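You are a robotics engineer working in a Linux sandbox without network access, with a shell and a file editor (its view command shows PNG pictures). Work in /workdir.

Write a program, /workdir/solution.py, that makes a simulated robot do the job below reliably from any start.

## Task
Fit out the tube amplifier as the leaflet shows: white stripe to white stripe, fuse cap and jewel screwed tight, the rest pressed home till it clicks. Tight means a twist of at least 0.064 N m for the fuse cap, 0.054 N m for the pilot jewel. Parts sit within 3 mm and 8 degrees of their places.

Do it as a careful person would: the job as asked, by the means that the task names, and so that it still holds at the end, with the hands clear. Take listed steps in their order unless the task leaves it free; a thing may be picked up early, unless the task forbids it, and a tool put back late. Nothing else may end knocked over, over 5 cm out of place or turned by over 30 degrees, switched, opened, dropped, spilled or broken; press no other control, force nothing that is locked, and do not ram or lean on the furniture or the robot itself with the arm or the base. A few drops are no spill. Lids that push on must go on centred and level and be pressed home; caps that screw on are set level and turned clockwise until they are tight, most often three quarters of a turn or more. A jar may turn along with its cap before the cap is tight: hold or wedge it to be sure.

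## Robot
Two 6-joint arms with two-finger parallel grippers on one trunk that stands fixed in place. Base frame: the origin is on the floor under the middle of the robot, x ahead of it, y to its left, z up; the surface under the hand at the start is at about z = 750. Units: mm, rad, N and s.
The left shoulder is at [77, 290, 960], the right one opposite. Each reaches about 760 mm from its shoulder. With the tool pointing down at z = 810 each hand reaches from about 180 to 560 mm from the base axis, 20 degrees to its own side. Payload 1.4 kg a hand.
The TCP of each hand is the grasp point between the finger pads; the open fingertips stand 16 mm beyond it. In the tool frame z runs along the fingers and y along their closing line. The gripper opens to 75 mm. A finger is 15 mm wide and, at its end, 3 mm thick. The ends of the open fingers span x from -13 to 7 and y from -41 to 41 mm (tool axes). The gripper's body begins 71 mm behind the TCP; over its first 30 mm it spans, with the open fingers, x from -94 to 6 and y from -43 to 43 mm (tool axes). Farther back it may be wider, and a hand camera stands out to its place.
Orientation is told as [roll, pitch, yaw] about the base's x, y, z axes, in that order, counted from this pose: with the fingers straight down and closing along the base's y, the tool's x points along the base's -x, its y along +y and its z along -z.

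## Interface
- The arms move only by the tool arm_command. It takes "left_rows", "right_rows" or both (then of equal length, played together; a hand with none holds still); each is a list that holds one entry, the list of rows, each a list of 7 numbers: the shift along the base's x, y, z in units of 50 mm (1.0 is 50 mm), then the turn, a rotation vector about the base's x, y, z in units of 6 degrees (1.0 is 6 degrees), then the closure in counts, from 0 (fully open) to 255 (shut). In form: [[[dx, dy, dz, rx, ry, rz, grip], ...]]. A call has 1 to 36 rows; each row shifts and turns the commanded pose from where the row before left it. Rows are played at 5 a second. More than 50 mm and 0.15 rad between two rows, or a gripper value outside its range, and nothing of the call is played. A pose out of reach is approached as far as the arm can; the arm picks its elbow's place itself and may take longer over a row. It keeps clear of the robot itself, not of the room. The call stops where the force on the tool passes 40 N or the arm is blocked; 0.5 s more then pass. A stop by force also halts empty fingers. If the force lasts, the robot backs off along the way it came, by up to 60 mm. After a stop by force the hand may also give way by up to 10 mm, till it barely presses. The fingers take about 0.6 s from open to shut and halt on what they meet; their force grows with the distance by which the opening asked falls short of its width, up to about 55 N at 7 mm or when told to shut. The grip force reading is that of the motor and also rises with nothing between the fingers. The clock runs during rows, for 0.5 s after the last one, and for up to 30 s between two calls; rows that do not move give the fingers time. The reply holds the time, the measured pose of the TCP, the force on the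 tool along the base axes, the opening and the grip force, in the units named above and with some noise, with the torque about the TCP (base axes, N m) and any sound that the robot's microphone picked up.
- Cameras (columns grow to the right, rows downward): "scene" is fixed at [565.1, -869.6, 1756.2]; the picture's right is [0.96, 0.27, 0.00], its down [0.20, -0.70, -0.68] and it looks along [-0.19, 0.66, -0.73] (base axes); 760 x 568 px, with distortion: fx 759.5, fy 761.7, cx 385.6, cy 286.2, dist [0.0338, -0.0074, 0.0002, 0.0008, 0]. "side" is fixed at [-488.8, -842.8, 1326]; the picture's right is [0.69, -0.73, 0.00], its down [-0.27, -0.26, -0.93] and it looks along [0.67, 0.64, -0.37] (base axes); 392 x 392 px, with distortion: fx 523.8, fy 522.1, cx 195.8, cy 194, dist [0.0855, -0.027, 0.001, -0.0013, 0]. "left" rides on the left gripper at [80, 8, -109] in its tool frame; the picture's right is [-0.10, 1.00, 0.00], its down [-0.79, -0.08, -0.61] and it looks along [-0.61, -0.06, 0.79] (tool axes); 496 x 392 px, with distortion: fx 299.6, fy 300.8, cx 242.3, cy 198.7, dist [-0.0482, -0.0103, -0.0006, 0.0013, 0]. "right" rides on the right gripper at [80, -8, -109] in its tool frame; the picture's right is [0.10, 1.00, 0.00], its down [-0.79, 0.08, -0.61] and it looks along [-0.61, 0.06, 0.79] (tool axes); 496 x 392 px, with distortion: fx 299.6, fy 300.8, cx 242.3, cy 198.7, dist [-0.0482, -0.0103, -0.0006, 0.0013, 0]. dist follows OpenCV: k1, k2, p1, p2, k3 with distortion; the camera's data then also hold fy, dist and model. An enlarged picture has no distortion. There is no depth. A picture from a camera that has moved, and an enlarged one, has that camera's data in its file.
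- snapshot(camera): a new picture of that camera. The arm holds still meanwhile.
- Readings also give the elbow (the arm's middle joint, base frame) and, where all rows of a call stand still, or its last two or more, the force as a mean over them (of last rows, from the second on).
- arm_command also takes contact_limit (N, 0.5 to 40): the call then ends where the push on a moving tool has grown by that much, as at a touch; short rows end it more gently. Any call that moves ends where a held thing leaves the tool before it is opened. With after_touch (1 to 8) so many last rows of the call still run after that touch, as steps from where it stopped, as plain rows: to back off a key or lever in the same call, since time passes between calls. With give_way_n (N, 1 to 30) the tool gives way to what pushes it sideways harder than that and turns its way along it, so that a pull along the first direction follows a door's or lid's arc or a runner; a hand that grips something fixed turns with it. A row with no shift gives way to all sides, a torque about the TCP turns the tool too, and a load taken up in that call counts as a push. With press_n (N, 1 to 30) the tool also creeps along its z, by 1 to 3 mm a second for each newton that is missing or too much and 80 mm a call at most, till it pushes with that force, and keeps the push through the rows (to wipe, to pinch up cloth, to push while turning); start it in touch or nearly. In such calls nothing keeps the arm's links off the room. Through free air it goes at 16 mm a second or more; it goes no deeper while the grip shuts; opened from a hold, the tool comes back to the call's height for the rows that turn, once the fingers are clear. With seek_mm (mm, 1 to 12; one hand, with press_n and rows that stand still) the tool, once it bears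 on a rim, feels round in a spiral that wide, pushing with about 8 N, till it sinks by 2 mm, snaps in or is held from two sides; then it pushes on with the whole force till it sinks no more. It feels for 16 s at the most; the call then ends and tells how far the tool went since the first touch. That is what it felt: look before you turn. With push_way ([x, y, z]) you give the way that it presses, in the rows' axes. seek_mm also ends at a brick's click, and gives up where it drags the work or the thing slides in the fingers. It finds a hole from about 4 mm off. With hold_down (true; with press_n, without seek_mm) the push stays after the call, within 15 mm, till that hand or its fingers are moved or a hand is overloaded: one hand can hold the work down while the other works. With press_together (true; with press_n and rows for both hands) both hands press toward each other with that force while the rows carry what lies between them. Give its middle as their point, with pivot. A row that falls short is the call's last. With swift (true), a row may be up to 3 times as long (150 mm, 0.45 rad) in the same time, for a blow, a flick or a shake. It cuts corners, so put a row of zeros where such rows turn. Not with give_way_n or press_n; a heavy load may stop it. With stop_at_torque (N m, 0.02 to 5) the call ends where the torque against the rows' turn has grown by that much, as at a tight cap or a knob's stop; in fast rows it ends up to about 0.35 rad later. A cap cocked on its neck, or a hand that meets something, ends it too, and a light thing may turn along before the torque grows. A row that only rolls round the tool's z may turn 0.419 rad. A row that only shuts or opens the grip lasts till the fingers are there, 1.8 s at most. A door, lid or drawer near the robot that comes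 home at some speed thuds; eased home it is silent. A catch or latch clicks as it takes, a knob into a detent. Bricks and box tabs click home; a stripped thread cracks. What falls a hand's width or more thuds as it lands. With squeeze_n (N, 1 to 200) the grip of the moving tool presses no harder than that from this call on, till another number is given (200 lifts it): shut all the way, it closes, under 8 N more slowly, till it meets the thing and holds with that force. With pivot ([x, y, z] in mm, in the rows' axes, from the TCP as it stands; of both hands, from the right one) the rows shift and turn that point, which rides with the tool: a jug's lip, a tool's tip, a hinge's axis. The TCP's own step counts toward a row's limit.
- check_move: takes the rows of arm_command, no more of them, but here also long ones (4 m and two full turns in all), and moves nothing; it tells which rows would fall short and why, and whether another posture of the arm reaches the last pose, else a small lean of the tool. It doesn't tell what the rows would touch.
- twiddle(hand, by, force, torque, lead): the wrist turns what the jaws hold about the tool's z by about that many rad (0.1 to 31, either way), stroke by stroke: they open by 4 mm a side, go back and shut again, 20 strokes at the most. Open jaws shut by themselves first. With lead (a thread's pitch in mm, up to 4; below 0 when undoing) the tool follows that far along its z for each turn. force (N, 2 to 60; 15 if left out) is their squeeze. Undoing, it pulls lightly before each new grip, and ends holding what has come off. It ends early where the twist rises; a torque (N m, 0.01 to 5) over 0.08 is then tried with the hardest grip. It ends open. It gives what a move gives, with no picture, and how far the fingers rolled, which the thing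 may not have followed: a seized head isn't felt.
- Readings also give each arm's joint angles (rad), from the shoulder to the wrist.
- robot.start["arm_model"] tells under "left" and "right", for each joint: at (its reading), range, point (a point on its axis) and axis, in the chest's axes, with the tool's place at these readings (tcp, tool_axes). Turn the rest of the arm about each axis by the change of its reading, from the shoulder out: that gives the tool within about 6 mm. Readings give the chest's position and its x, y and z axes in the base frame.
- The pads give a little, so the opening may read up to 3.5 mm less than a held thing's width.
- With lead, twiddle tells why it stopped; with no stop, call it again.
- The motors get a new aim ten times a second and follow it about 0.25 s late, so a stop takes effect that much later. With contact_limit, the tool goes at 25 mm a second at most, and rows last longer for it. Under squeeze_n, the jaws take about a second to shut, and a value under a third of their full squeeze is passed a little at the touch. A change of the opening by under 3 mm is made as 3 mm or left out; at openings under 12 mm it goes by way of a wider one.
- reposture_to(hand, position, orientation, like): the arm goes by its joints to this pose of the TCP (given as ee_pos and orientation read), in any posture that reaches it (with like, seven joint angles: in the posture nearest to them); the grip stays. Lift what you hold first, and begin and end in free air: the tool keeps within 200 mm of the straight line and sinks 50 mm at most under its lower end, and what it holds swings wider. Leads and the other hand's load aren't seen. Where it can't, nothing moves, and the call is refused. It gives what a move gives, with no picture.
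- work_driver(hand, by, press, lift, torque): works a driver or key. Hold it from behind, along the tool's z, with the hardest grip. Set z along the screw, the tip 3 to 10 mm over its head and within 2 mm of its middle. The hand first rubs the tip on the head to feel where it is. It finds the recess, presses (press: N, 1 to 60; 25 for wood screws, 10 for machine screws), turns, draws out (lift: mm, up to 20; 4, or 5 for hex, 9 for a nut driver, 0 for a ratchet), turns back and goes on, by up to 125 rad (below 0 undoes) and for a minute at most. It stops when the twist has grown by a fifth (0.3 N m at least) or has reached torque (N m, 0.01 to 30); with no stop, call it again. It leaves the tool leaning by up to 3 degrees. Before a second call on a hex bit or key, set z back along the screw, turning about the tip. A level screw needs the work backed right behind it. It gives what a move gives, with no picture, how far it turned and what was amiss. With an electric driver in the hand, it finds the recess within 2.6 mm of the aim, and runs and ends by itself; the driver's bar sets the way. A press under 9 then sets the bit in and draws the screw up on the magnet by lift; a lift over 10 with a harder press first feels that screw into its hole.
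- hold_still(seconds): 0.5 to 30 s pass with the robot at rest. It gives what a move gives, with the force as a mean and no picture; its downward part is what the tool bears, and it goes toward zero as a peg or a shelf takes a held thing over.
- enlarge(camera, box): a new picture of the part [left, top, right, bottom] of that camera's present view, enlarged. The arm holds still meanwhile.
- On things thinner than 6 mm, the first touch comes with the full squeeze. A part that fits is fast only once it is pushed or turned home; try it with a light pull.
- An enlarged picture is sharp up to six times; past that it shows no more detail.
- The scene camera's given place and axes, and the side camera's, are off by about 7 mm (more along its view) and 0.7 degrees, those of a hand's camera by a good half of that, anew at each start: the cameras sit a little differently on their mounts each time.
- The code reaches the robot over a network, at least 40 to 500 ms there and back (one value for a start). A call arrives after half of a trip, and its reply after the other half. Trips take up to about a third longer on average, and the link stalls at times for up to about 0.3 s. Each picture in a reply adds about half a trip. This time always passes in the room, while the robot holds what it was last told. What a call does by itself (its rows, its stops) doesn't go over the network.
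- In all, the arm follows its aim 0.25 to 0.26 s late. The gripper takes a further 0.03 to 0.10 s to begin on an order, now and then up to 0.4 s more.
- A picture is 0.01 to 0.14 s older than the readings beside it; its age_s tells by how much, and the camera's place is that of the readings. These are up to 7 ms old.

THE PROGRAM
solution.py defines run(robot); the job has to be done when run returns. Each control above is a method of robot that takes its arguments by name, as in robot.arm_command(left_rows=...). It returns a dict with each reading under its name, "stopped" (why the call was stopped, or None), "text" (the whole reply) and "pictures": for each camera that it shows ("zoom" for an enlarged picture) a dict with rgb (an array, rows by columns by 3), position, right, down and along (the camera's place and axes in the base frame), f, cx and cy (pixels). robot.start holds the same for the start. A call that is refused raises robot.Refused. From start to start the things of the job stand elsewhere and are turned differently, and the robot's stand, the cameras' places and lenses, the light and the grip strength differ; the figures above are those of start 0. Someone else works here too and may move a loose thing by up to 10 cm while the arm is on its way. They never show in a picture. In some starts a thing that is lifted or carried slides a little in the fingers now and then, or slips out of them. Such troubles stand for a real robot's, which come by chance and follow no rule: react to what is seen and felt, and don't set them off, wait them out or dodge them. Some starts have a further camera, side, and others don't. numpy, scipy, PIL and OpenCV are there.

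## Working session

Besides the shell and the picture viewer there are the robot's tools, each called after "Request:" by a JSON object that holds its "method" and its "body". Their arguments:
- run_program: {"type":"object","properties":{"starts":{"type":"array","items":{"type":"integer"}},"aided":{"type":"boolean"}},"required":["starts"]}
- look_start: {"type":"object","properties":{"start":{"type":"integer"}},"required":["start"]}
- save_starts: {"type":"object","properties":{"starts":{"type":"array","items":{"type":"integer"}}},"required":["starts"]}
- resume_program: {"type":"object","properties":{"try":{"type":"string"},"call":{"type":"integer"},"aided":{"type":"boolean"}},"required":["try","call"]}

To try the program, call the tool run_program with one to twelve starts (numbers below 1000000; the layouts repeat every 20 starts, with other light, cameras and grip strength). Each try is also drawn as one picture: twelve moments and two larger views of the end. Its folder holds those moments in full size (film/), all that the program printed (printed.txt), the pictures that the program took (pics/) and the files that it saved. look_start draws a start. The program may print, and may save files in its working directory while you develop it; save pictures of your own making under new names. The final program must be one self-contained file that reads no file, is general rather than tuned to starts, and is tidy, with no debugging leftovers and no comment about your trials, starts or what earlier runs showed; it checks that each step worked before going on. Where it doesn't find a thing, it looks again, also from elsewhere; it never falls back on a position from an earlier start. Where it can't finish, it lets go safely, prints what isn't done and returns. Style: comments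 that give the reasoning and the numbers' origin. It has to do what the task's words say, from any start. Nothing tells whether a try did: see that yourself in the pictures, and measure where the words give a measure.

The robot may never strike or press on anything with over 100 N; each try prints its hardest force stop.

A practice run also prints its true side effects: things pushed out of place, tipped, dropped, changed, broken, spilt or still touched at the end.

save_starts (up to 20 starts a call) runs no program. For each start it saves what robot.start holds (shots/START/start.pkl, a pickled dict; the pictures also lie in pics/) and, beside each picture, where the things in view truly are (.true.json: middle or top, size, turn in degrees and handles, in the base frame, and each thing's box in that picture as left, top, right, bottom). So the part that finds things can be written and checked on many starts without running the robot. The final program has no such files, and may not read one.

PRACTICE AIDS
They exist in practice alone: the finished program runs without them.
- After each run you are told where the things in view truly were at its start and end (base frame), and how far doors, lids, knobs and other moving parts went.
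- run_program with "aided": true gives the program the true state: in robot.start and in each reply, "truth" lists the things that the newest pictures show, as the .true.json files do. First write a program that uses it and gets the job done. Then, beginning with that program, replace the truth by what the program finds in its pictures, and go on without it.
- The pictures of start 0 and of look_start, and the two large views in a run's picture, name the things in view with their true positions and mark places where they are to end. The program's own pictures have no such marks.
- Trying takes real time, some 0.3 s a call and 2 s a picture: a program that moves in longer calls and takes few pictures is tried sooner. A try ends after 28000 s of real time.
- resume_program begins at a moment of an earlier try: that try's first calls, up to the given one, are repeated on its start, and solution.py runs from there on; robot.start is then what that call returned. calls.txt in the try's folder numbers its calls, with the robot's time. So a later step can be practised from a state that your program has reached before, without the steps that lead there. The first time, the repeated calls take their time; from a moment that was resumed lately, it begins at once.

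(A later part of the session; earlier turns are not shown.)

```bash
cd /workdir; ls; wc -l src/*.py dev.py exp_parts.py; cat build.sh; cat src/1_geometry.py src/2_model.py
```

```text
ba0.py
build.sh
calls.py
dev.py
devlib.py
exp.py
exp_parts.py
fing.py
kin.py
logs.py
mont.py
off1.py
off2.py
pics
relook.py
runs
shots
solution.py
src
start0
stiff.py
stiff2.py
survey.py
t.py
tmp
   57 src/1_geometry.py
  153 src/2_model.py
  158 src/3_vision.py
   91 src/4_arm.py
   68 src/5_bench.py
  141 src/6_hand.py
   67 dev.py
  106 exp_parts.py
  841 total
#!/bin/bash
# ./build.sh exp.py -> dev build ; ./build.sh -> final build
cd /workdir
if [ -n "$1" ]; then cat src/*.py dev.py "$@" > solution.py; else cat src/*.py > solution.py; fi
python3 -c "import ast;ast.parse(open('/workdir/solution.py').read())"
"""Fit out the Club 15 tube amplifier in the order of its leaflet."""
from dataclasses import dataclass, field

import cv2
import numpy as np
from scipy.spatial.transform import Rotation

# ---------------------------------------------------------------------------------------------
# Poses are 4 x 4 matrices. A small change is six numbers: a shift (mm) and a turn (rad).
# ---------------------------------------------------------------------------------------------
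UP = np.array([0.0, 0.0, 1.0])
FINGERS_DOWN = np.diag([-1.0, 1.0, -1.0])   # the tool's axes at roll, pitch and yaw zero
inv = np.linalg.inv
norm = np.linalg.norm


def turn(vector):
    return Rotation.from_rotvec(vector).as_matrix()


def pose(position=(0, 0, 0), axes=np.eye(3)):
    matrix = np.eye(4)
    matrix[:3, :3], matrix[:3, 3] = axes, position
    return matrix


def moved(matrix, step):
    """The pose shifted, and turned about its own origin; the step is in the parent's axes."""
    return pose(matrix[:3, 3] + step[:3], turn(step[3:]) @ matrix[:3, :3])


def raised(matrix, height):
    return pose(height * UP) @ matrix


def change(start, end):
    """The step for which moved(start, step) is end."""
    spin = Rotation.from_matrix(end[:3, :3] @ start[:3, :3].T).as_rotvec()
    return np.r_[end[:3, 3] - start[:3, 3], spin]


def carry(matrix, points):
    return np.asarray(points, float) @ matrix[:3, :3].T + matrix[:3, 3]


def spread(shift, spin):
    """A covariance from standard deviations in mm and degrees (one number or three each)."""
    return np.diag(np.r_[np.broadcast_to(shift, 3), np.radians(np.broadcast_to(spin, 3))] ** 2)


def unit(vectors):
    return vectors / np.maximum(norm(vectors, axis=-1, keepdims=True), 1e-9)


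class Trouble(Exception):
    """A step did not work, and the reason."""


# ---------------------------------------------------------------------------------------------
# What the things look like, in mm, measured with the cameras. Only shapes stand here: where
# the chassis and the parts are is found anew in the pictures. The chassis frame has its origin
# under the middle of the chassis, x toward its back, y toward the fuse end and z up.
# ---------------------------------------------------------------------------------------------
@dataclass
class Shape:
    """A round thing that stands on z = 0."""
    drums: list                                  # (radius, foot, top): the room it takes up
    rims: list                                   # (radius, height): circles that show as edges
    walls: list = field(default_factory=list)    # (radius, foot, top): sides that show as edges

    @property
    def height(self):
        return max(top for _, _, top in self.drums)

    @property
    def radius(self):
        return max(radius for radius, _, _ in self.drums)


def post(radius, height, bore=None):
    rims = [(radius, 0), (radius, height)] + ([(bore, height)] if bore else [])
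    return Shape([(radius, 0, height)], rims, [(radius, 0, height)])


@dataclass(eq=False)
class Thing:
    shape: Shape
    pose: np.ndarray


DECK = 45.0                                      # the height of the chassis' top
OCTAL, NOVAL = post(16.85, 10, 10.4), post(12.8, 14, 11.35)
FUSE_HOLDER, LAMP = post(7.4, 22, 3.7), post(5.0, 11)
SHAFT = Shape([(3, 0, 12), (6, 0, 2)], [(2.9, 11.6)], [(2.95, 2, 11.6)])
SOCKETS = {name: Thing(shape, pose((x, y, DECK))) for name, shape, x, y in (
    ("fuse holder", FUSE_HOLDER, -48, 80), ("pilot lamp", LAMP, -56, 26),
    ("volume", SHAFT, -54, -30), ("treble", SHAFT, -54, -82), ("bass", SHAFT, -54, -134),
    ("V1", NOVAL, -8, -90), ("V2", NOVAL, -8, -30), ("V3", NOVAL, -8, 30),
    ("outer black socket", OCTAL, 44, -62), ("inner black socket", OCTAL, 44, 0),
    ("brown socket", OCTAL, 44, 62), ("blue socket", OCTAL, -26, 130))}
# The chassis and its two transformers, as lowest and highest corner.
BLOCKS = np.array([[(-75, -170, 0), (75, 170, DECK)],
                   [(6, 96, DECK), (68, 162, 106)],
                   [(13, -160, DECK), (66, -108, 92)]], float)
DECK_CORNERS = [(-74.8, -169.7, DECK), (74.7, -169.7, DECK), (74.7, 169.6, DECK), (-74.8, 169.6, DECK)]
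BOARD_CORNERS = [(-104.3, -374.2, 0), (104, -374.2, 0), (104, 374.2, 0), (-104.3, 374.2, 0)]

OCTAL_BASE = (15.7, 10.5, 28.3)
SHAPES = {
    "fuse": Shape([(3.15, 0, 32)], [(3.15, 32)], [(3.15, 0, 32)]),
    "fuse cap": Shape([(11.8, 0, 21)], [(11.7, 0), (11.7, 20.1)], [(11.7, 0, 20)]),
    "jewel": Shape([(9.4, 0, 15), (7, 15, 20)], [(9.4, 0)], [(9.4, 0, 15)]),
    "knob": Shape([(10.8, 0, 17)], [(10.55, 17)], []),
    "preamp tube": Shape([(11, 0, 57)], [], [(11, 13, 45)]),
    "shield": Shape([(14.7, 0, 63)], [(14.7, 0), (5.7, 63)], [(14.7, 0, 62)]),
    "power tube": Shape([(10, 0, 10.5), OCTAL_BASE, (16, 28, 92)], [(15.7, 10.5)], [OCTAL_BASE]),
    "rectifier": Shape([(10, 0, 10.5), OCTAL_BASE, (20, 28, 100)], [(15.7, 10.5)], [OCTAL_BASE]),
    "filter can": Shape([(10, 0, 10.5), OCTAL_BASE, (17.7, 28.3, 80)], [(17.7, 28.3)], [(17.7, 28.3, 79)]),
}
# The wooden rings in which the parts with pins, and the fuse, stand on the board.
RINGS = {"fuse": post(10, 12.7), "preamp tube": post(16, 12.8), "power tube": post(17, 10.5),
         "rectifier": post(17, 10.5), "filter can": post(17, 10.5)}

# One finger in the tool frame, y counted outward from its pad: its slanted far edge and the
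# outer side of its straight near edge. These two lines are its outline for the hand camera.
FINGER_FAR = np.array([(5, -0.3, 16), (-5.15, -0.3, 16), (-19.9, 0, 0), (-39.8, 1.5, -22), (-50.5, 2.3, -33)])
FINGER_NEAR = np.array([(6, 3, 15), (6.2, 4.7, 5), (5.5, 7.4, -8), (6.3, 13.4, -25), (5.7, 21.1, -42)])
FINGER_ROOT = np.array([(6, 29, -58), (6, 0, -58), (-94, 2, -58)])
TIP = 16.0                                       # the fingertips' reach beyond the TCP


def circle(radius, height):
    """Points on a level circle, and the circle's direction at each."""
    angle = np.linspace(0, 2 * np.pi, int(max(16, 2.5 * radius)), endpoint=False)
    out = np.c_[np.cos(angle), np.sin(angle), 0 * angle]
    return radius * out + height * UP, np.cross(UP, out)


def line(corners, pitch):
    """Points along a chain of straight lines, and the direction at each."""
    points, ways = [], []
    for start, end in zip(np.array(corners[:-1], float), np.array(corners[1:], float)):
        count = max(2, int(norm(end - start) / pitch))
        points.append(start + np.outer((np.arange(count) + 0.5) / count, end - start))
        ways.append(np.tile(unit(end - start), (count, 1)))
    return np.vstack(points), np.vstack(ways)


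def joined(edges):
    return tuple(np.vstack([np.zeros((0, 3))] + [edge[k] for edge in edges]) for k in (0, 1))


def outline(thing, eye):
    """The edges that a round thing could show to an eye, hidden ones included."""
    edges = [circle(*rim) for rim in thing.shape.rims]
    x, y, _ = carry(inv(thing.pose), eye)
    for radius, foot, top in thing.shape.walls:
        if np.hypot(x, y) > 2.5 * radius:        # from right above, a wall has no outline
            for side in (1, -1):
                angle = np.arctan2(y, x) + side * np.arccos(radius / np.hypot(x, y))
                rim = radius * np.array([np.cos(angle), np.sin(angle), 0])
                edges.append(line([rim + foot * UP, rim + top * UP], 2.5))
    points, ways = joined(edges)
    return carry(thing.pose, points), ways @ thing.pose[:3, :3].T


def hidden(points, eye, things, blocks=()):
    """Which points lie behind one of the things or blocks. Solids count 0.3 mm smaller, so
    that they don't hide their own edges."""
    covered = np.zeros(len(points), bool)
    for thing in things:
        back = inv(thing.pose)
        start = carry(back, points)
        ray = carry(back, eye) - start + 1e-9
        square, along = (ray[:, :2] ** 2).sum(1), (start[:, :2] * ray[:, :2]).sum(1)
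        for radius, foot, top in thing.shape.drums:
            root = along ** 2 - square * ((start[:, :2] ** 2).sum(1) - (radius - 0.3) ** 2)
            half = np.sqrt(np.maximum(root, 0))
            ends = (np.array([[foot + 0.3], [top - 0.3]]) - start[:, 2]) / ray[:, 2]
            enter = np.maximum.reduce([(-along - half) / square, ends.min(0), 0 * half])
            leave = np.minimum.reduce([(-along + half) / square, ends.max(0), 0 * half + 1])
            covered |= leave > enter
    for low, high in blocks:
        ends = (np.array([low + 0.4, high - 0.4])[:, None] - points) / (eye - points + 1e-9)
        covered |= ends.max(0).min(1) > np.maximum(ends.min(0).max(1), 0)
    return covered


def fingers(points, opening):
    """A finger's points placed on both fingers."""
    return [(points + (0, opening / 2, 0)) * (1, side, 1) for side in (1, -1)]



def gripper(opening):
    """Points on the surface of the gripper and its camera, in the tool frame."""
    levels = np.arange(TIP, -59, -4)
    far = np.interp(-levels, (-16, 0, 22, 35, 58), (-5, -20, -40, -58, -86))
    thick = np.interp(-levels, (-16, 8, 25, 58), (3, 7.4, 13.4, 29))
    finger = joined([line([(6, 0, z), (6, y, z), (x, 2, z), (6, 0, z)], 5) for x, y, z in zip(far, thick, levels)])[0]
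    wide = max(43, opening / 2 + 29)
    body = [line([(6, wide, z), (-94, wide, z), (-94, -wide, z), (6, -wide, z), (6, wide, z)], 10)[0]
            for z in (-60, -80, -100)]
    camera = np.array(np.meshgrid(*[(-25, -8, 8, 25)] * 3)).reshape(3, -1).T + (80, 0, -115)
    return np.vstack([*fingers(finger, opening), *body, camera])


def surface(thing):
    return carry(thing.pose, np.vstack([circle(radius, height)[0] for radius, foot, top in thing.shape.drums
                                        for height in np.linspace(foot, top, 2 + int((top - foot) / 15))]))
```

```bash
cd /workdir; cat src/3_vision.py src/4_arm.py
```

```text
# ---------------------------------------------------------------------------------------------
# Fitting a model's edges to pictures
# ---------------------------------------------------------------------------------------------
class Picture:
    BINS = 8                                     # directions that edges are sorted into

    def __init__(self, shot):
        self.rgb = shot["rgb"].astype(np.float32)
        # The square root evens out the contrast of edges in light and in shadow.
        self.tone = cv2.GaussianBlur(np.sqrt(self.rgb + 4), (0, 0), 0.7)
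        self.focal = np.array([shot["f"], shot.get("fy", shot["f"])])
        self.centre = np.array([shot["cx"], shot["cy"]])
        self.dist = shot.get("dist", np.zeros(5))
        self.size = np.array(self.rgb.shape[1::-1])
        axes = Rotation.from_matrix(np.array([shot["right"], shot["down"], shot["along"]]).T)
        self.told = pose(shot["position"], axes.as_matrix())
        self.covered = np.zeros(self.rgb.shape[:2], np.uint8)    # by the gripper
        self._distances = None

    def project(self, points):
        """Pixels of points given in the camera's frame."""
        depth = np.maximum(points[..., 2], 5.0)
        x, y = points[..., 0] / depth, points[..., 1] / depth
        square = np.minimum(x * x + y * y, 1.5)  # farther out, the lens formula folds back
        k1, k2, p1, p2, k3 = self.dist
        radial = 1 + square * (k1 + square * (k2 + square * k3))
        bent = np.stack([x * radial + 2 * p1 * x * y + p2 * (square + 2 * x * x),
                         y * radial + p1 * (square + 2 * y * y) + 2 * p2 * x * y], -1)
        return bent * self.focal + self.centre

    def cover(self, points):
        """Marks the hull of these points, and 2 mm around it, as hidden by the gripper."""
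        hull = cv2.convexHull(np.rint(self.project(points)).astype(np.int32))
        cv2.fillConvexPoly(self.covered, hull, 1)
        cv2.polylines(self.covered, [hull], True, 1, int(4 * self.focal[0] / points[:, 2].max()))

    def shows(self, pixels, border=4):
        return ((pixels >= border) & (pixels < self.size - border - 1)).all(-1)

    def at(self, layer, pixels):
        index = np.clip(np.rint(pixels).astype(int), 0, self.size - 1)
        return layer[index[..., 1], index[..., 0]]

    def edge_distance(self, pixels, ways):
        """How far each pixel is from an edge that runs its way."""
        if self._distances is None:
            slopes = [cv2.Sobel(self.tone, cv2.CV_32F, dx, 1 - dx) for dx in (1, 0)]
            best = np.hypot(*slopes).argmax(2)[..., None]
            dx, dy = (np.take_along_axis(slope, best, 2)[..., 0] for slope in slopes)
            edges = cv2.Canny((100 * dx).astype(np.int16), (100 * dy).astype(np.int16),
                              120, 240, L2gradient=True) > 0
            runs = np.arctan2(dx, -dy) * self.BINS / np.pi
            self._distances = np.stack([cv2.distanceTransform(
                (~edges | (abs((runs - k + 4) % self.BINS - 4) > 1)).astype(np.uint8), cv2.DIST_L2, 3)
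                for k in range(self.BINS)], -1)
        bins = np.rint(np.arctan2(ways[..., 1], ways[..., 0]) * self.BINS / np.pi).astype(int) % self.BINS
        index = np.clip(np.rint(pixels).astype(int), 0, self.size - 1)
        return np.where(self.shows(pixels), self._distances[index[..., 1], index[..., 0], bins], 99)

    def edge_across(self, pixels, normals, reach):
        """The offset along each normal to the likeliest edge within reach, and its contrast."""
        steps = np.arange(-reach - 1, reach + 1.01, 0.5)
        profile = 0
        for beside in (-1, 0, 1):
            spots = (pixels + beside * normals[:, ::-1] * (1, -1))[:, None] + steps[:, None] * normals[:, None]
            profile = profile + cv2.remap(self.tone, spots.astype(np.float32), None, cv2.INTER_CUBIC,
                                          borderMode=cv2.BORDER_REPLICATE) / 3
        slope = norm(profile[:, 2:] - profile[:, :-2], axis=2)
        before, here, after, steps = slope[:, :-2], slope[:, 1:-1], slope[:, 2:], steps[2:-2]
        merit = np.where((here > before) & (here >= after), np.minimum(here, 2.0), 0)
        merit *= np.exp(-0.5 * (steps / (0.6 * reach)) ** 2)
        best = np.arange(len(pixels)), merit.argmax(1)
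        bend = np.minimum(before[best] - 2 * here[best] + after[best], -1e-6)
        offset = steps[best[1]] + np.clip(0.25 * (before[best] - after[best]) / bend, -0.5, 0.5)
        return offset, np.where(merit[best] > 0, here[best], 0)


@dataclass
class Fit:
    step: np.ndarray           # how the model has to be moved from the guess
    information: np.ndarray    # the inverse covariance that the pictures alone give
    share: float               # the part of the model's edges that the pictures confirm
    count: int                 # how many points of its edges were in view


def mismatch(picture, placings, points, ways, limit):
    """For each placing of the model in the camera's frame, how far its edges lie from those in
    the picture: 0 on them, 1 at the limit (pixels) or farther."""
    axes, origins = placings[:, :3, :3].transpose(0, 2, 1), placings[:, None, :3, 3]
    pixels = picture.project(points @ axes + origins)
    ahead = picture.project((points + ways) @ axes + origins)
    return np.minimum(picture.edge_distance(pixels, ahead - pixels) / limit, 1).mean(1)


def search(views, guess, covariance):
    """A coarse step for the model. Steps are drawn from what is known of it, and the drawing
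    narrows round by round to those that match best."""
    draw = np.random.default_rng(0).multivariate_normal
    mean, width, weight = np.zeros(6), 1.5 * covariance, inv(covariance)
    for limit in (12, 10, 8, 6, 5, 4, 3, 3):
        steps = draw(mean, width, 500, check_valid="ignore")
        placings = np.tile(np.eye(4), (len(steps), 1, 1))
        placings[:, :3, :3], placings[:, :3, 3] = turn(steps[:, 3:]), steps[:, :3]
        cost = 0.002 * ((steps @ weight) * steps).sum(1)
        for picture, points, ways in views:
            thin = slice(None, None, 1 + len(points) // 200)
            cost += mismatch(picture, guess @ placings, points[thin], ways[thin], limit) / len(views)
        best = steps[np.argsort(cost)[:30]]
        mean, width = best[:10].mean(0), 1.3 * np.cov(best.T) + 0.15 * width
    return mean


def refine(views, guess, covariance, step, reaches):
    """Gauss-Newton steps that pull the model's edges onto those of the pictures."""
    weight = inv(covariance)
    for reach in reaches:
        information, pull, confirmed = np.zeros((6, 6)), np.zeros(6), []
        for picture, points, ways in views:
            arms = points @ turn(step[3:]).T
            spots = arms + step[:3]
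            pixels = picture.project(carry(guess, spots))
            slopes = np.stack([picture.project(carry(guess, spots + 0.1 * axis)) - pixels
                               for axis in np.eye(3)], -1) / 0.1
            normals = unit(np.einsum("nij,nj->ni", slopes, ways @ turn(step[3:]).T))[:, ::-1] * (1, -1)
            offset, contrast = picture.edge_across(pixels, normals, reach)
            across = np.einsum("ni,nij->nj", normals, slopes)
            jacobian = np.c_[across, np.cross(arms, across)]
            # Contrast under 0.25 is grain. Edges far from the model's are other things'.
            trust = np.clip((contrast - 0.25) / 0.6, 0, 1) / (1 + (offset / (0.3 * reach)) ** 2)
            information += jacobian.T @ (trust[:, None] * jacobian)
            pull += jacobian.T @ (trust * offset)
            confirmed += list((contrast > 0.35) & (abs(offset) < 1.0))
        step = step + np.linalg.solve(information + weight, pull - weight @ step)
    return Fit(step, information, float(np.mean(confirmed)), len(confirmed))


def fit(edges_in_view, guess, covariance, coarse=True):
    """Fits a model whose frame is guessed to lie at `guess` in the camera's.

    edges_in_view(placing) lists (picture, points, directions) for a placing of the model. The
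    fit starts from the guess and from the coarse search's result, and the better one stands.
    """
    def views_at(step):
        return [view for view in edges_in_view(guess @ moved(np.eye(4), step)) if len(view[1]) >= 6]

    best = Fit(np.zeros(6), np.zeros((6, 6)), 0.0, 0)
    views = views_at(best.step)
    if not views:
        return best
    for step in [best.step] + ([search(views, guess, covariance)] if coarse else []):
        rough = refine(views, guess, covariance, step, (6, 5, 4, 3, 3))
        fine_views = views_at(rough.step)
        if fine_views:
            result = refine(fine_views, guess, covariance, rough.step, (3, 2.5, 2, 2, 2))
            best = max(best, result, key=lambda found: found.share)
    return best


# ---------------------------------------------------------------------------------------------
# The arm's geometry, and how far it stands from where it reads
# ---------------------------------------------------------------------------------------------
class Linkage:
    """One arm as robot.start describes it. `base` is the robot's base in the working frame."""

    def __init__(self, start, side, base):
        model = start["arm_model"][side]
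        chest = base @ pose(start["chest position"], np.array(start["chest axes"]).T)
        self.joints = [j for j, axis in enumerate(model["axis"]) if any(axis)]
        self.axes = unit(np.array(model["axis"])[self.joints]) @ chest[:3, :3].T
        self.points = carry(chest, model["point"])[self.joints]
        self.rest = np.array(model["at"])[self.joints]
        self.range = np.array(model["range"])[self.joints]
        axes = Rotation.from_matrix(np.array(model["tool_axes"]).T).as_matrix()
        self.tool = chest @ pose(model["tcp"], axes)

    def forward(self, angles):
        """The tool's pose, its change with each joint, and a point on each joint's axis."""
        chain, axes, points = np.eye(4), [], []
        for axis, point, spin in zip(self.axes, self.points, turn(self.axes * (angles - self.rest)[:, None])):
            axes.append(chain[:3, :3] @ axis)
            points.append(carry(chain, point))
            chain = chain @ pose(point - spin @ point, spin)
        tool = chain @ self.tool
        return tool, np.c_[np.cross(axes, tool[:3, 3] - points), axes].T, np.array(points)

    def solve(self, target, start=None):
        """Joint angles for a pose, and the room (rad) that the tightest joint has left."""
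        angles = self.rest if start is None else start
        scale = np.array([1, 1, 1, 200, 200, 200])                   # a hand is 200 mm long
        for _ in range(40):
            tool, jacobian, _ = self.forward(angles)
            miss, jacobian = scale * change(tool, target), scale[:, None] * jacobian
            if norm(miss) < 0.2:
                return angles, min((angles - self.range[:, 0]).min(), (self.range[:, 1] - angles).min())
            step = np.linalg.solve(jacobian.T @ jacobian + 25 * np.eye(6), jacobian.T @ miss)
            angles = angles + step * min(1, 0.4 / abs(step).max())
        return angles, -1.0


class PoseError:
    """Learns the step from the tool's pose as read to its pose as seen.

    A Gaussian process: most of the step comes from the joints' zero points and from sag, which
    hold for all postures; the rest changes slowly with posture, or from move to move (play).
    """
    ZERO, SAG = 0.035, 0.02          # rad: the readings are off by 2 to 6 degrees in all
    CHASSIS = np.diag([8, 8, 8, 0, 0, 0.03])     # how far off its first placing may be
    SLOW, SPAN = spread(1.5, 0.4), 0.6           # the part that changes over so many rad
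    PLAY = spread(0.5, 0.15)

    def __init__(self, linkage):
        self.linkage = linkage
        self.looks = []              # (angles, causes, step, covariance)
        self._solved = None

    def causes(self, angles):
        tool, jacobian, points = self.linkage.forward(angles)
        # A joint sags with the lever of the hand's weight about it; 300 mm is a usual lever.
        levers = (np.cross(jacobian[3:].T, (tool[:3, 3] + points[-1]) / 2 - points) @ UP) / 300
        chassis = self.CHASSIS.copy()
        chassis[:3, 5] = chassis[5, 5] * np.cross(UP, tool[:3, 3] - self.linkage.tool[:3, 3])
        return np.c_[self.ZERO * jacobian, self.SAG * jacobian * levers, chassis]

    def shared(self, angles, causes):
        """The covariance between the step at these angles and the step at each look."""
        return np.hstack([np.zeros((6, 0))] + [
            causes @ look[1].T + self.SLOW * np.exp(-0.5 * (norm(angles - look[0]) / self.SPAN) ** 2)
            for look in self.looks])

    def add(self, angles, step, covariance):
        # A look in nearly the same posture replaces the older one.
        self.looks = [look for look in self.looks if norm(look[0] - angles) > 0.05][-59:]
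        self.looks.append((angles, self.causes(angles), step, covariance))
        table = np.vstack([self.shared(*look[:2]) for look in self.looks])
        for k, look in enumerate(self.looks):
            table[6 * k:6 * k + 6, 6 * k:6 * k + 6] += look[3] + self.PLAY
        self._solved = inv(table)

    def predict(self, angles):
        """The step to expect at these joint angles, and its covariance."""
        causes = self.causes(angles)
        covariance = causes @ causes.T + self.SLOW + self.PLAY
        if not self.looks:
            return np.zeros(6), covariance
        shared = self.shared(angles, causes)
        gain = shared @ self._solved
        return gain @ np.concatenate([look[2] for look in self.looks]), covariance - gain @ shared.T
```

```bash
cd /workdir; cat src/5_bench.py src/6_hand.py
```

```text
# ---------------------------------------------------------------------------------------------
# The bench: everything below works in the chassis frame
# ---------------------------------------------------------------------------------------------
STRAIGHT_EDGES = joined([line(corners + corners[:1], 6) for corners in (DECK_CORNERS, BOARD_CORNERS)])


class Bench:
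    """Where the robot stands as seen from the chassis, and what stands on chassis and board."""

    def __init__(self, chassis):
        self.base = inv(chassis)
        self.things = list(SOCKETS.values())

    def edges(self, eye, in_front=()):
        """The edges of all that stands still, as far as an eye can see them."""
        points, ways = joined([STRAIGHT_EDGES] + [outline(thing, eye) for thing in self.things])
        shown = ~hidden(points, eye, self.things + list(in_front), BLOCKS)
        return points[shown], ways[shown]

    def gaps(self, points, ignore=()):
        """How near the points come to each solid on the bench."""
        gaps = [points[:, 2].min()]
        for low, high in BLOCKS:
            gaps.append(norm(np.maximum(np.maximum(low - points, points - high), 0), axis=1).min())
        for thing in self.things:
            if thing not in ignore:
                local = carry(inv(thing.pose), points)
                out = np.hypot(local[:, 0], local[:, 1])
                gaps += [np.hypot(np.maximum(out - radius, 0), np.maximum(local[:, 2] - top, 0)).min()
                         for radius, _, top in thing.shape.drums]
        return np.array(gaps)


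def in_view(pictures, placing, points, ways):
    """For each picture, the points of a placed model that it shows."""
    spots = carry(placing, points)
    views = []
    for picture in pictures:
        pixels = picture.project(spots)
        shown = (spots[:, 2] > 30) & picture.shows(pixels) & (picture.at(picture.covered, pixels) == 0)
        views.append((picture, points[shown], ways[shown]))
    return views


def place_camera(pictures, camera, pivot, covariance, edges, coarse=True):
    """Corrects a camera's pose by the edges in its pictures. It gives the fit, whose step
    (about the pivot) is the camera's, and the corrected pose."""
    def edges_in_view(placing):
        points, ways = edges(pivot + inv(placing)[:3, 3])
        return in_view(pictures, placing, points - pivot, ways)

    found = fit(edges_in_view, inv(camera) @ pose(pivot), covariance, coarse)
    undone = inv(moved(np.eye(4), found.step))
    found.step = change(np.eye(4), undone)
    return found, pose(pivot) @ undone @ pose(-pivot) @ camera


def place_thing(pictures, camera, thing, covariance, others=(), blocks=(), coarse=True):
    """Corrects a thing's pose by its edges. The covariance is in the thing's own frame."""
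    def edges_in_view(placing):
        placed = Thing(thing.shape, camera @ placing)
        points, ways = outline(placed, camera[:3, 3])
        shown = ~hidden(points, camera[:3, 3], [placed, *others], blocks)
        return in_view(pictures, placing, carry(inv(placed.pose), points[shown]), ways[shown] @ placed.pose[:3, :3])

    found = fit(edges_in_view, inv(camera) @ thing.pose, covariance, coarse)
    return found, thing.pose @ moved(np.eye(4), found.step)

# ---------------------------------------------------------------------------------------------
# One hand with its camera
# ---------------------------------------------------------------------------------------------
class Hand:
    def __init__(self, robot, bench, side):
        self.robot, self.bench, self.side = robot, bench, side
        self.reply = robot.start
        self.linkage = Linkage(robot.start, side, bench.base)
        self.error = PoseError(self.linkage)
        self.last_look = None                    # (joint angles, what the learnt error missed there)
        self.closure = 0
        self.held = None                         # a Thing whose pose is in the tool frame
        camera = Picture(robot.start["pictures"][side]).told
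        self.mount = inv(self.read) @ bench.base @ camera

    # --- readings ---
    def reading(self, name):
        return np.array(self.reply[f"{self.side}_{name}"], float)

    @property
    def angles(self):
        return self.reading("joint angles")[self.linkage.joints]

    @property
    def read(self):
        axes = Rotation.from_euler("xyz", self.reading("orientation")).as_matrix() @ FINGERS_DOWN
        return self.bench.base @ pose(self.reading("ee_pos"), axes)

    def offset(self, angles):
        """The step from read to true pose. Near the last look, that look counts in full."""
        step = self.error.predict(angles)[0]
        if self.last_look:
            step = step + self.last_look[1] * np.exp(-0.5 * (norm(angles - self.last_look[0]) / 0.3) ** 2)
        return step

    @property
    def tool(self):
        """The best estimate of the tool's true pose."""
        return moved(self.read, self.offset(self.angles))

    # --- moving ---
    def call(self, control, **arguments):
        self.reply = getattr(self.robot, control)(**arguments)
        return self.reply

    def rows(self, step, speed=150.0, rest=0):
        """Rows that make a step at a speed (mm/s; a turn counts with a 300 mm lever)."""
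        count = int(np.clip(np.ceil(max(norm(step[:3]), 300 * norm(step[3:])) / (0.2 * speed)), 1, 36 - rest))
        in_base = np.reshape(step, (2, 3)) @ self.bench.base[:3, :3] / count
        row = np.r_[in_base[0] / 50, in_base[1] / np.radians(6)].tolist()
        return [row + [self.closure]] * count + [[0.0] * 6 + [self.closure]] * rest

    def play(self, rows, **options):
        return self.call("arm_command", **{f"{self.side}_rows": [rows]}, **options)

    def set_opening(self, width, **options):
        self.closure = int(np.clip(round(255 * (1 - width / 75)), 0, 255))
        self.play(self.rows(np.zeros(6), rest=2), **options)

    def miss(self, goal):
        """The step of the read pose that brings the true pose to the goal."""
        angles = self.linkage.solve(moved(goal, -self.offset(self.angles)), self.angles)[0]
        return change(self.read, moved(goal, -self.offset(angles)))

    def go(self, goal, within=5.0, speed=150.0, tries=6):
        """Moves the tool to a pose. Friction leaves the arm short of each command by a few mm,
        so what is left over is commanded again."""
        for _ in range(tries):
            step = self.miss(goal)
            if max(norm(step[:3]), 80 * norm(step[3:])) < within:
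                return
            reply = self.play(self.rows(step, speed, rest=1))
            if reply["stopped"] or "out of reach" in reply["text"]:
                raise Trouble(f"the {self.side} arm was stopped on its way ({reply['stopped'] or 'out of reach'})")

    def travel(self, goal):
        """Up, across and down to a pose, just high enough to keep clear of all things."""
        points = np.vstack([gripper(self.reading("opening"))] + ([surface(self.held)] if self.held else []))
        start = self.tool
        height = max(start[2, 3], goal[2, 3])
        while True:
            up, over = raised(start, height - start[2, 3]), raised(goal, height - goal[2, 3])
            step = change(up, over)
            shares = np.linspace(0, 1, 3 + int(norm(step[:3]) / 20 + norm(step[3:]) / 0.15))
            if all(self.bench.gaps(carry(moved(up, share * step), points)).min() > 18 for share in shares):
                break
            height += 8
        self.go(up, 6, tries=2)
        self.go(over, 8, speed=200, tries=2)

    # --- seeing ---
    def picture(self, about=None, width=100.0):
        """The camera's whole view, or an enlargement of so many mm about a point (tool frame)."""
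        if about is None:
            picture = Picture(self.robot.snapshot(camera=self.side)["pictures"][self.side])
        else:
            whole = Picture(self.robot.start["pictures"][self.side])
            spot = carry(inv(self.mount), about)
            half = np.minimum(whole.size / whole.size[0] * whole.focal[0] * width / 2 / spot[2], whole.size / 2 - 1)
            middle = np.clip(whole.project(spot), half, whole.size - 1 - half)
            box = np.rint(np.r_[middle - half, middle + half]).astype(int).tolist()
            picture = Picture(self.robot.enlarge(camera=self.side, box=box)["pictures"]["zoom"])
        body = [(x, y, -58) for x in (6, -94) for y in (-70, 70)]
        for corners in fingers(np.vstack([FINGER_FAR, FINGER_NEAR, FINGER_ROOT]), self.reading("opening")) + [body]:
            picture.cover(carry(inv(self.mount), corners))
        return picture

    def look(self, about=None, width=100.0):
        """Takes pictures, finds the tool's true pose from the bench's edges in them, and gives them."""
        self.play(self.rows(np.zeros(6), rest=1))    # the arm creeps for a moment after a move
        pictures = [self.picture()]
        if about is not None:
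            pictures.append(self.picture(carry(inv(self.tool), about), width))
        guess, covariance = self.tool, 2 * self.error.predict(self.angles)[1]
        in_front = [Thing(self.held.shape, guess @ self.held.pose)] if self.held else []
        found, camera = place_camera(pictures, guess @ self.mount, guess[:3, 3], covariance,
                                     lambda eye: self.bench.edges(eye, in_front))
        if found.share > 0.4 and found.count > 60:
            step = change(self.read, camera @ inv(self.mount))
            self.error.add(self.angles, step, inv(found.information / 4 + inv(4 * covariance)))
            self.last_look = self.angles, step - self.error.predict(self.angles)[0]
        return pictures

    def calibrate(self):
        """Finds how the camera sits on the gripper from the fingers' outline. The mount is told
        only to about 4 mm and 0.4 degrees; several openings tell depth from sideways shift."""
        edges = joined([line(FINGER_FAR, 2), line(FINGER_NEAR, 2)])
        shots = []
        for width in (18, 45, 75):
            self.set_opening(width)
            points = np.vstack(fingers(edges[0], self.reading("opening")))
            ways = np.vstack(fingers(edges[1], 0))
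            for picture in (self.picture(), self.picture((0, 0, 0), width + 50)):
                picture.covered[:] = 0
                shots.append((picture, points - self.mount[:3, 3], ways))
        found = fit(lambda placing: [in_view([picture], placing, points, ways)[0] for picture, points, ways in shots],
                    inv(self.mount) @ pose(self.mount[:3, 3]), spread(4, 0.35))
        if found.share < 0.5:
            raise Trouble(f"the {self.side} camera does not show its fingers clearly")
        self.mount = pose(self.mount[:3, 3]) @ inv(moved(np.eye(4), found.step)) @ pose(-self.mount[:3, 3]) @ self.mount
```

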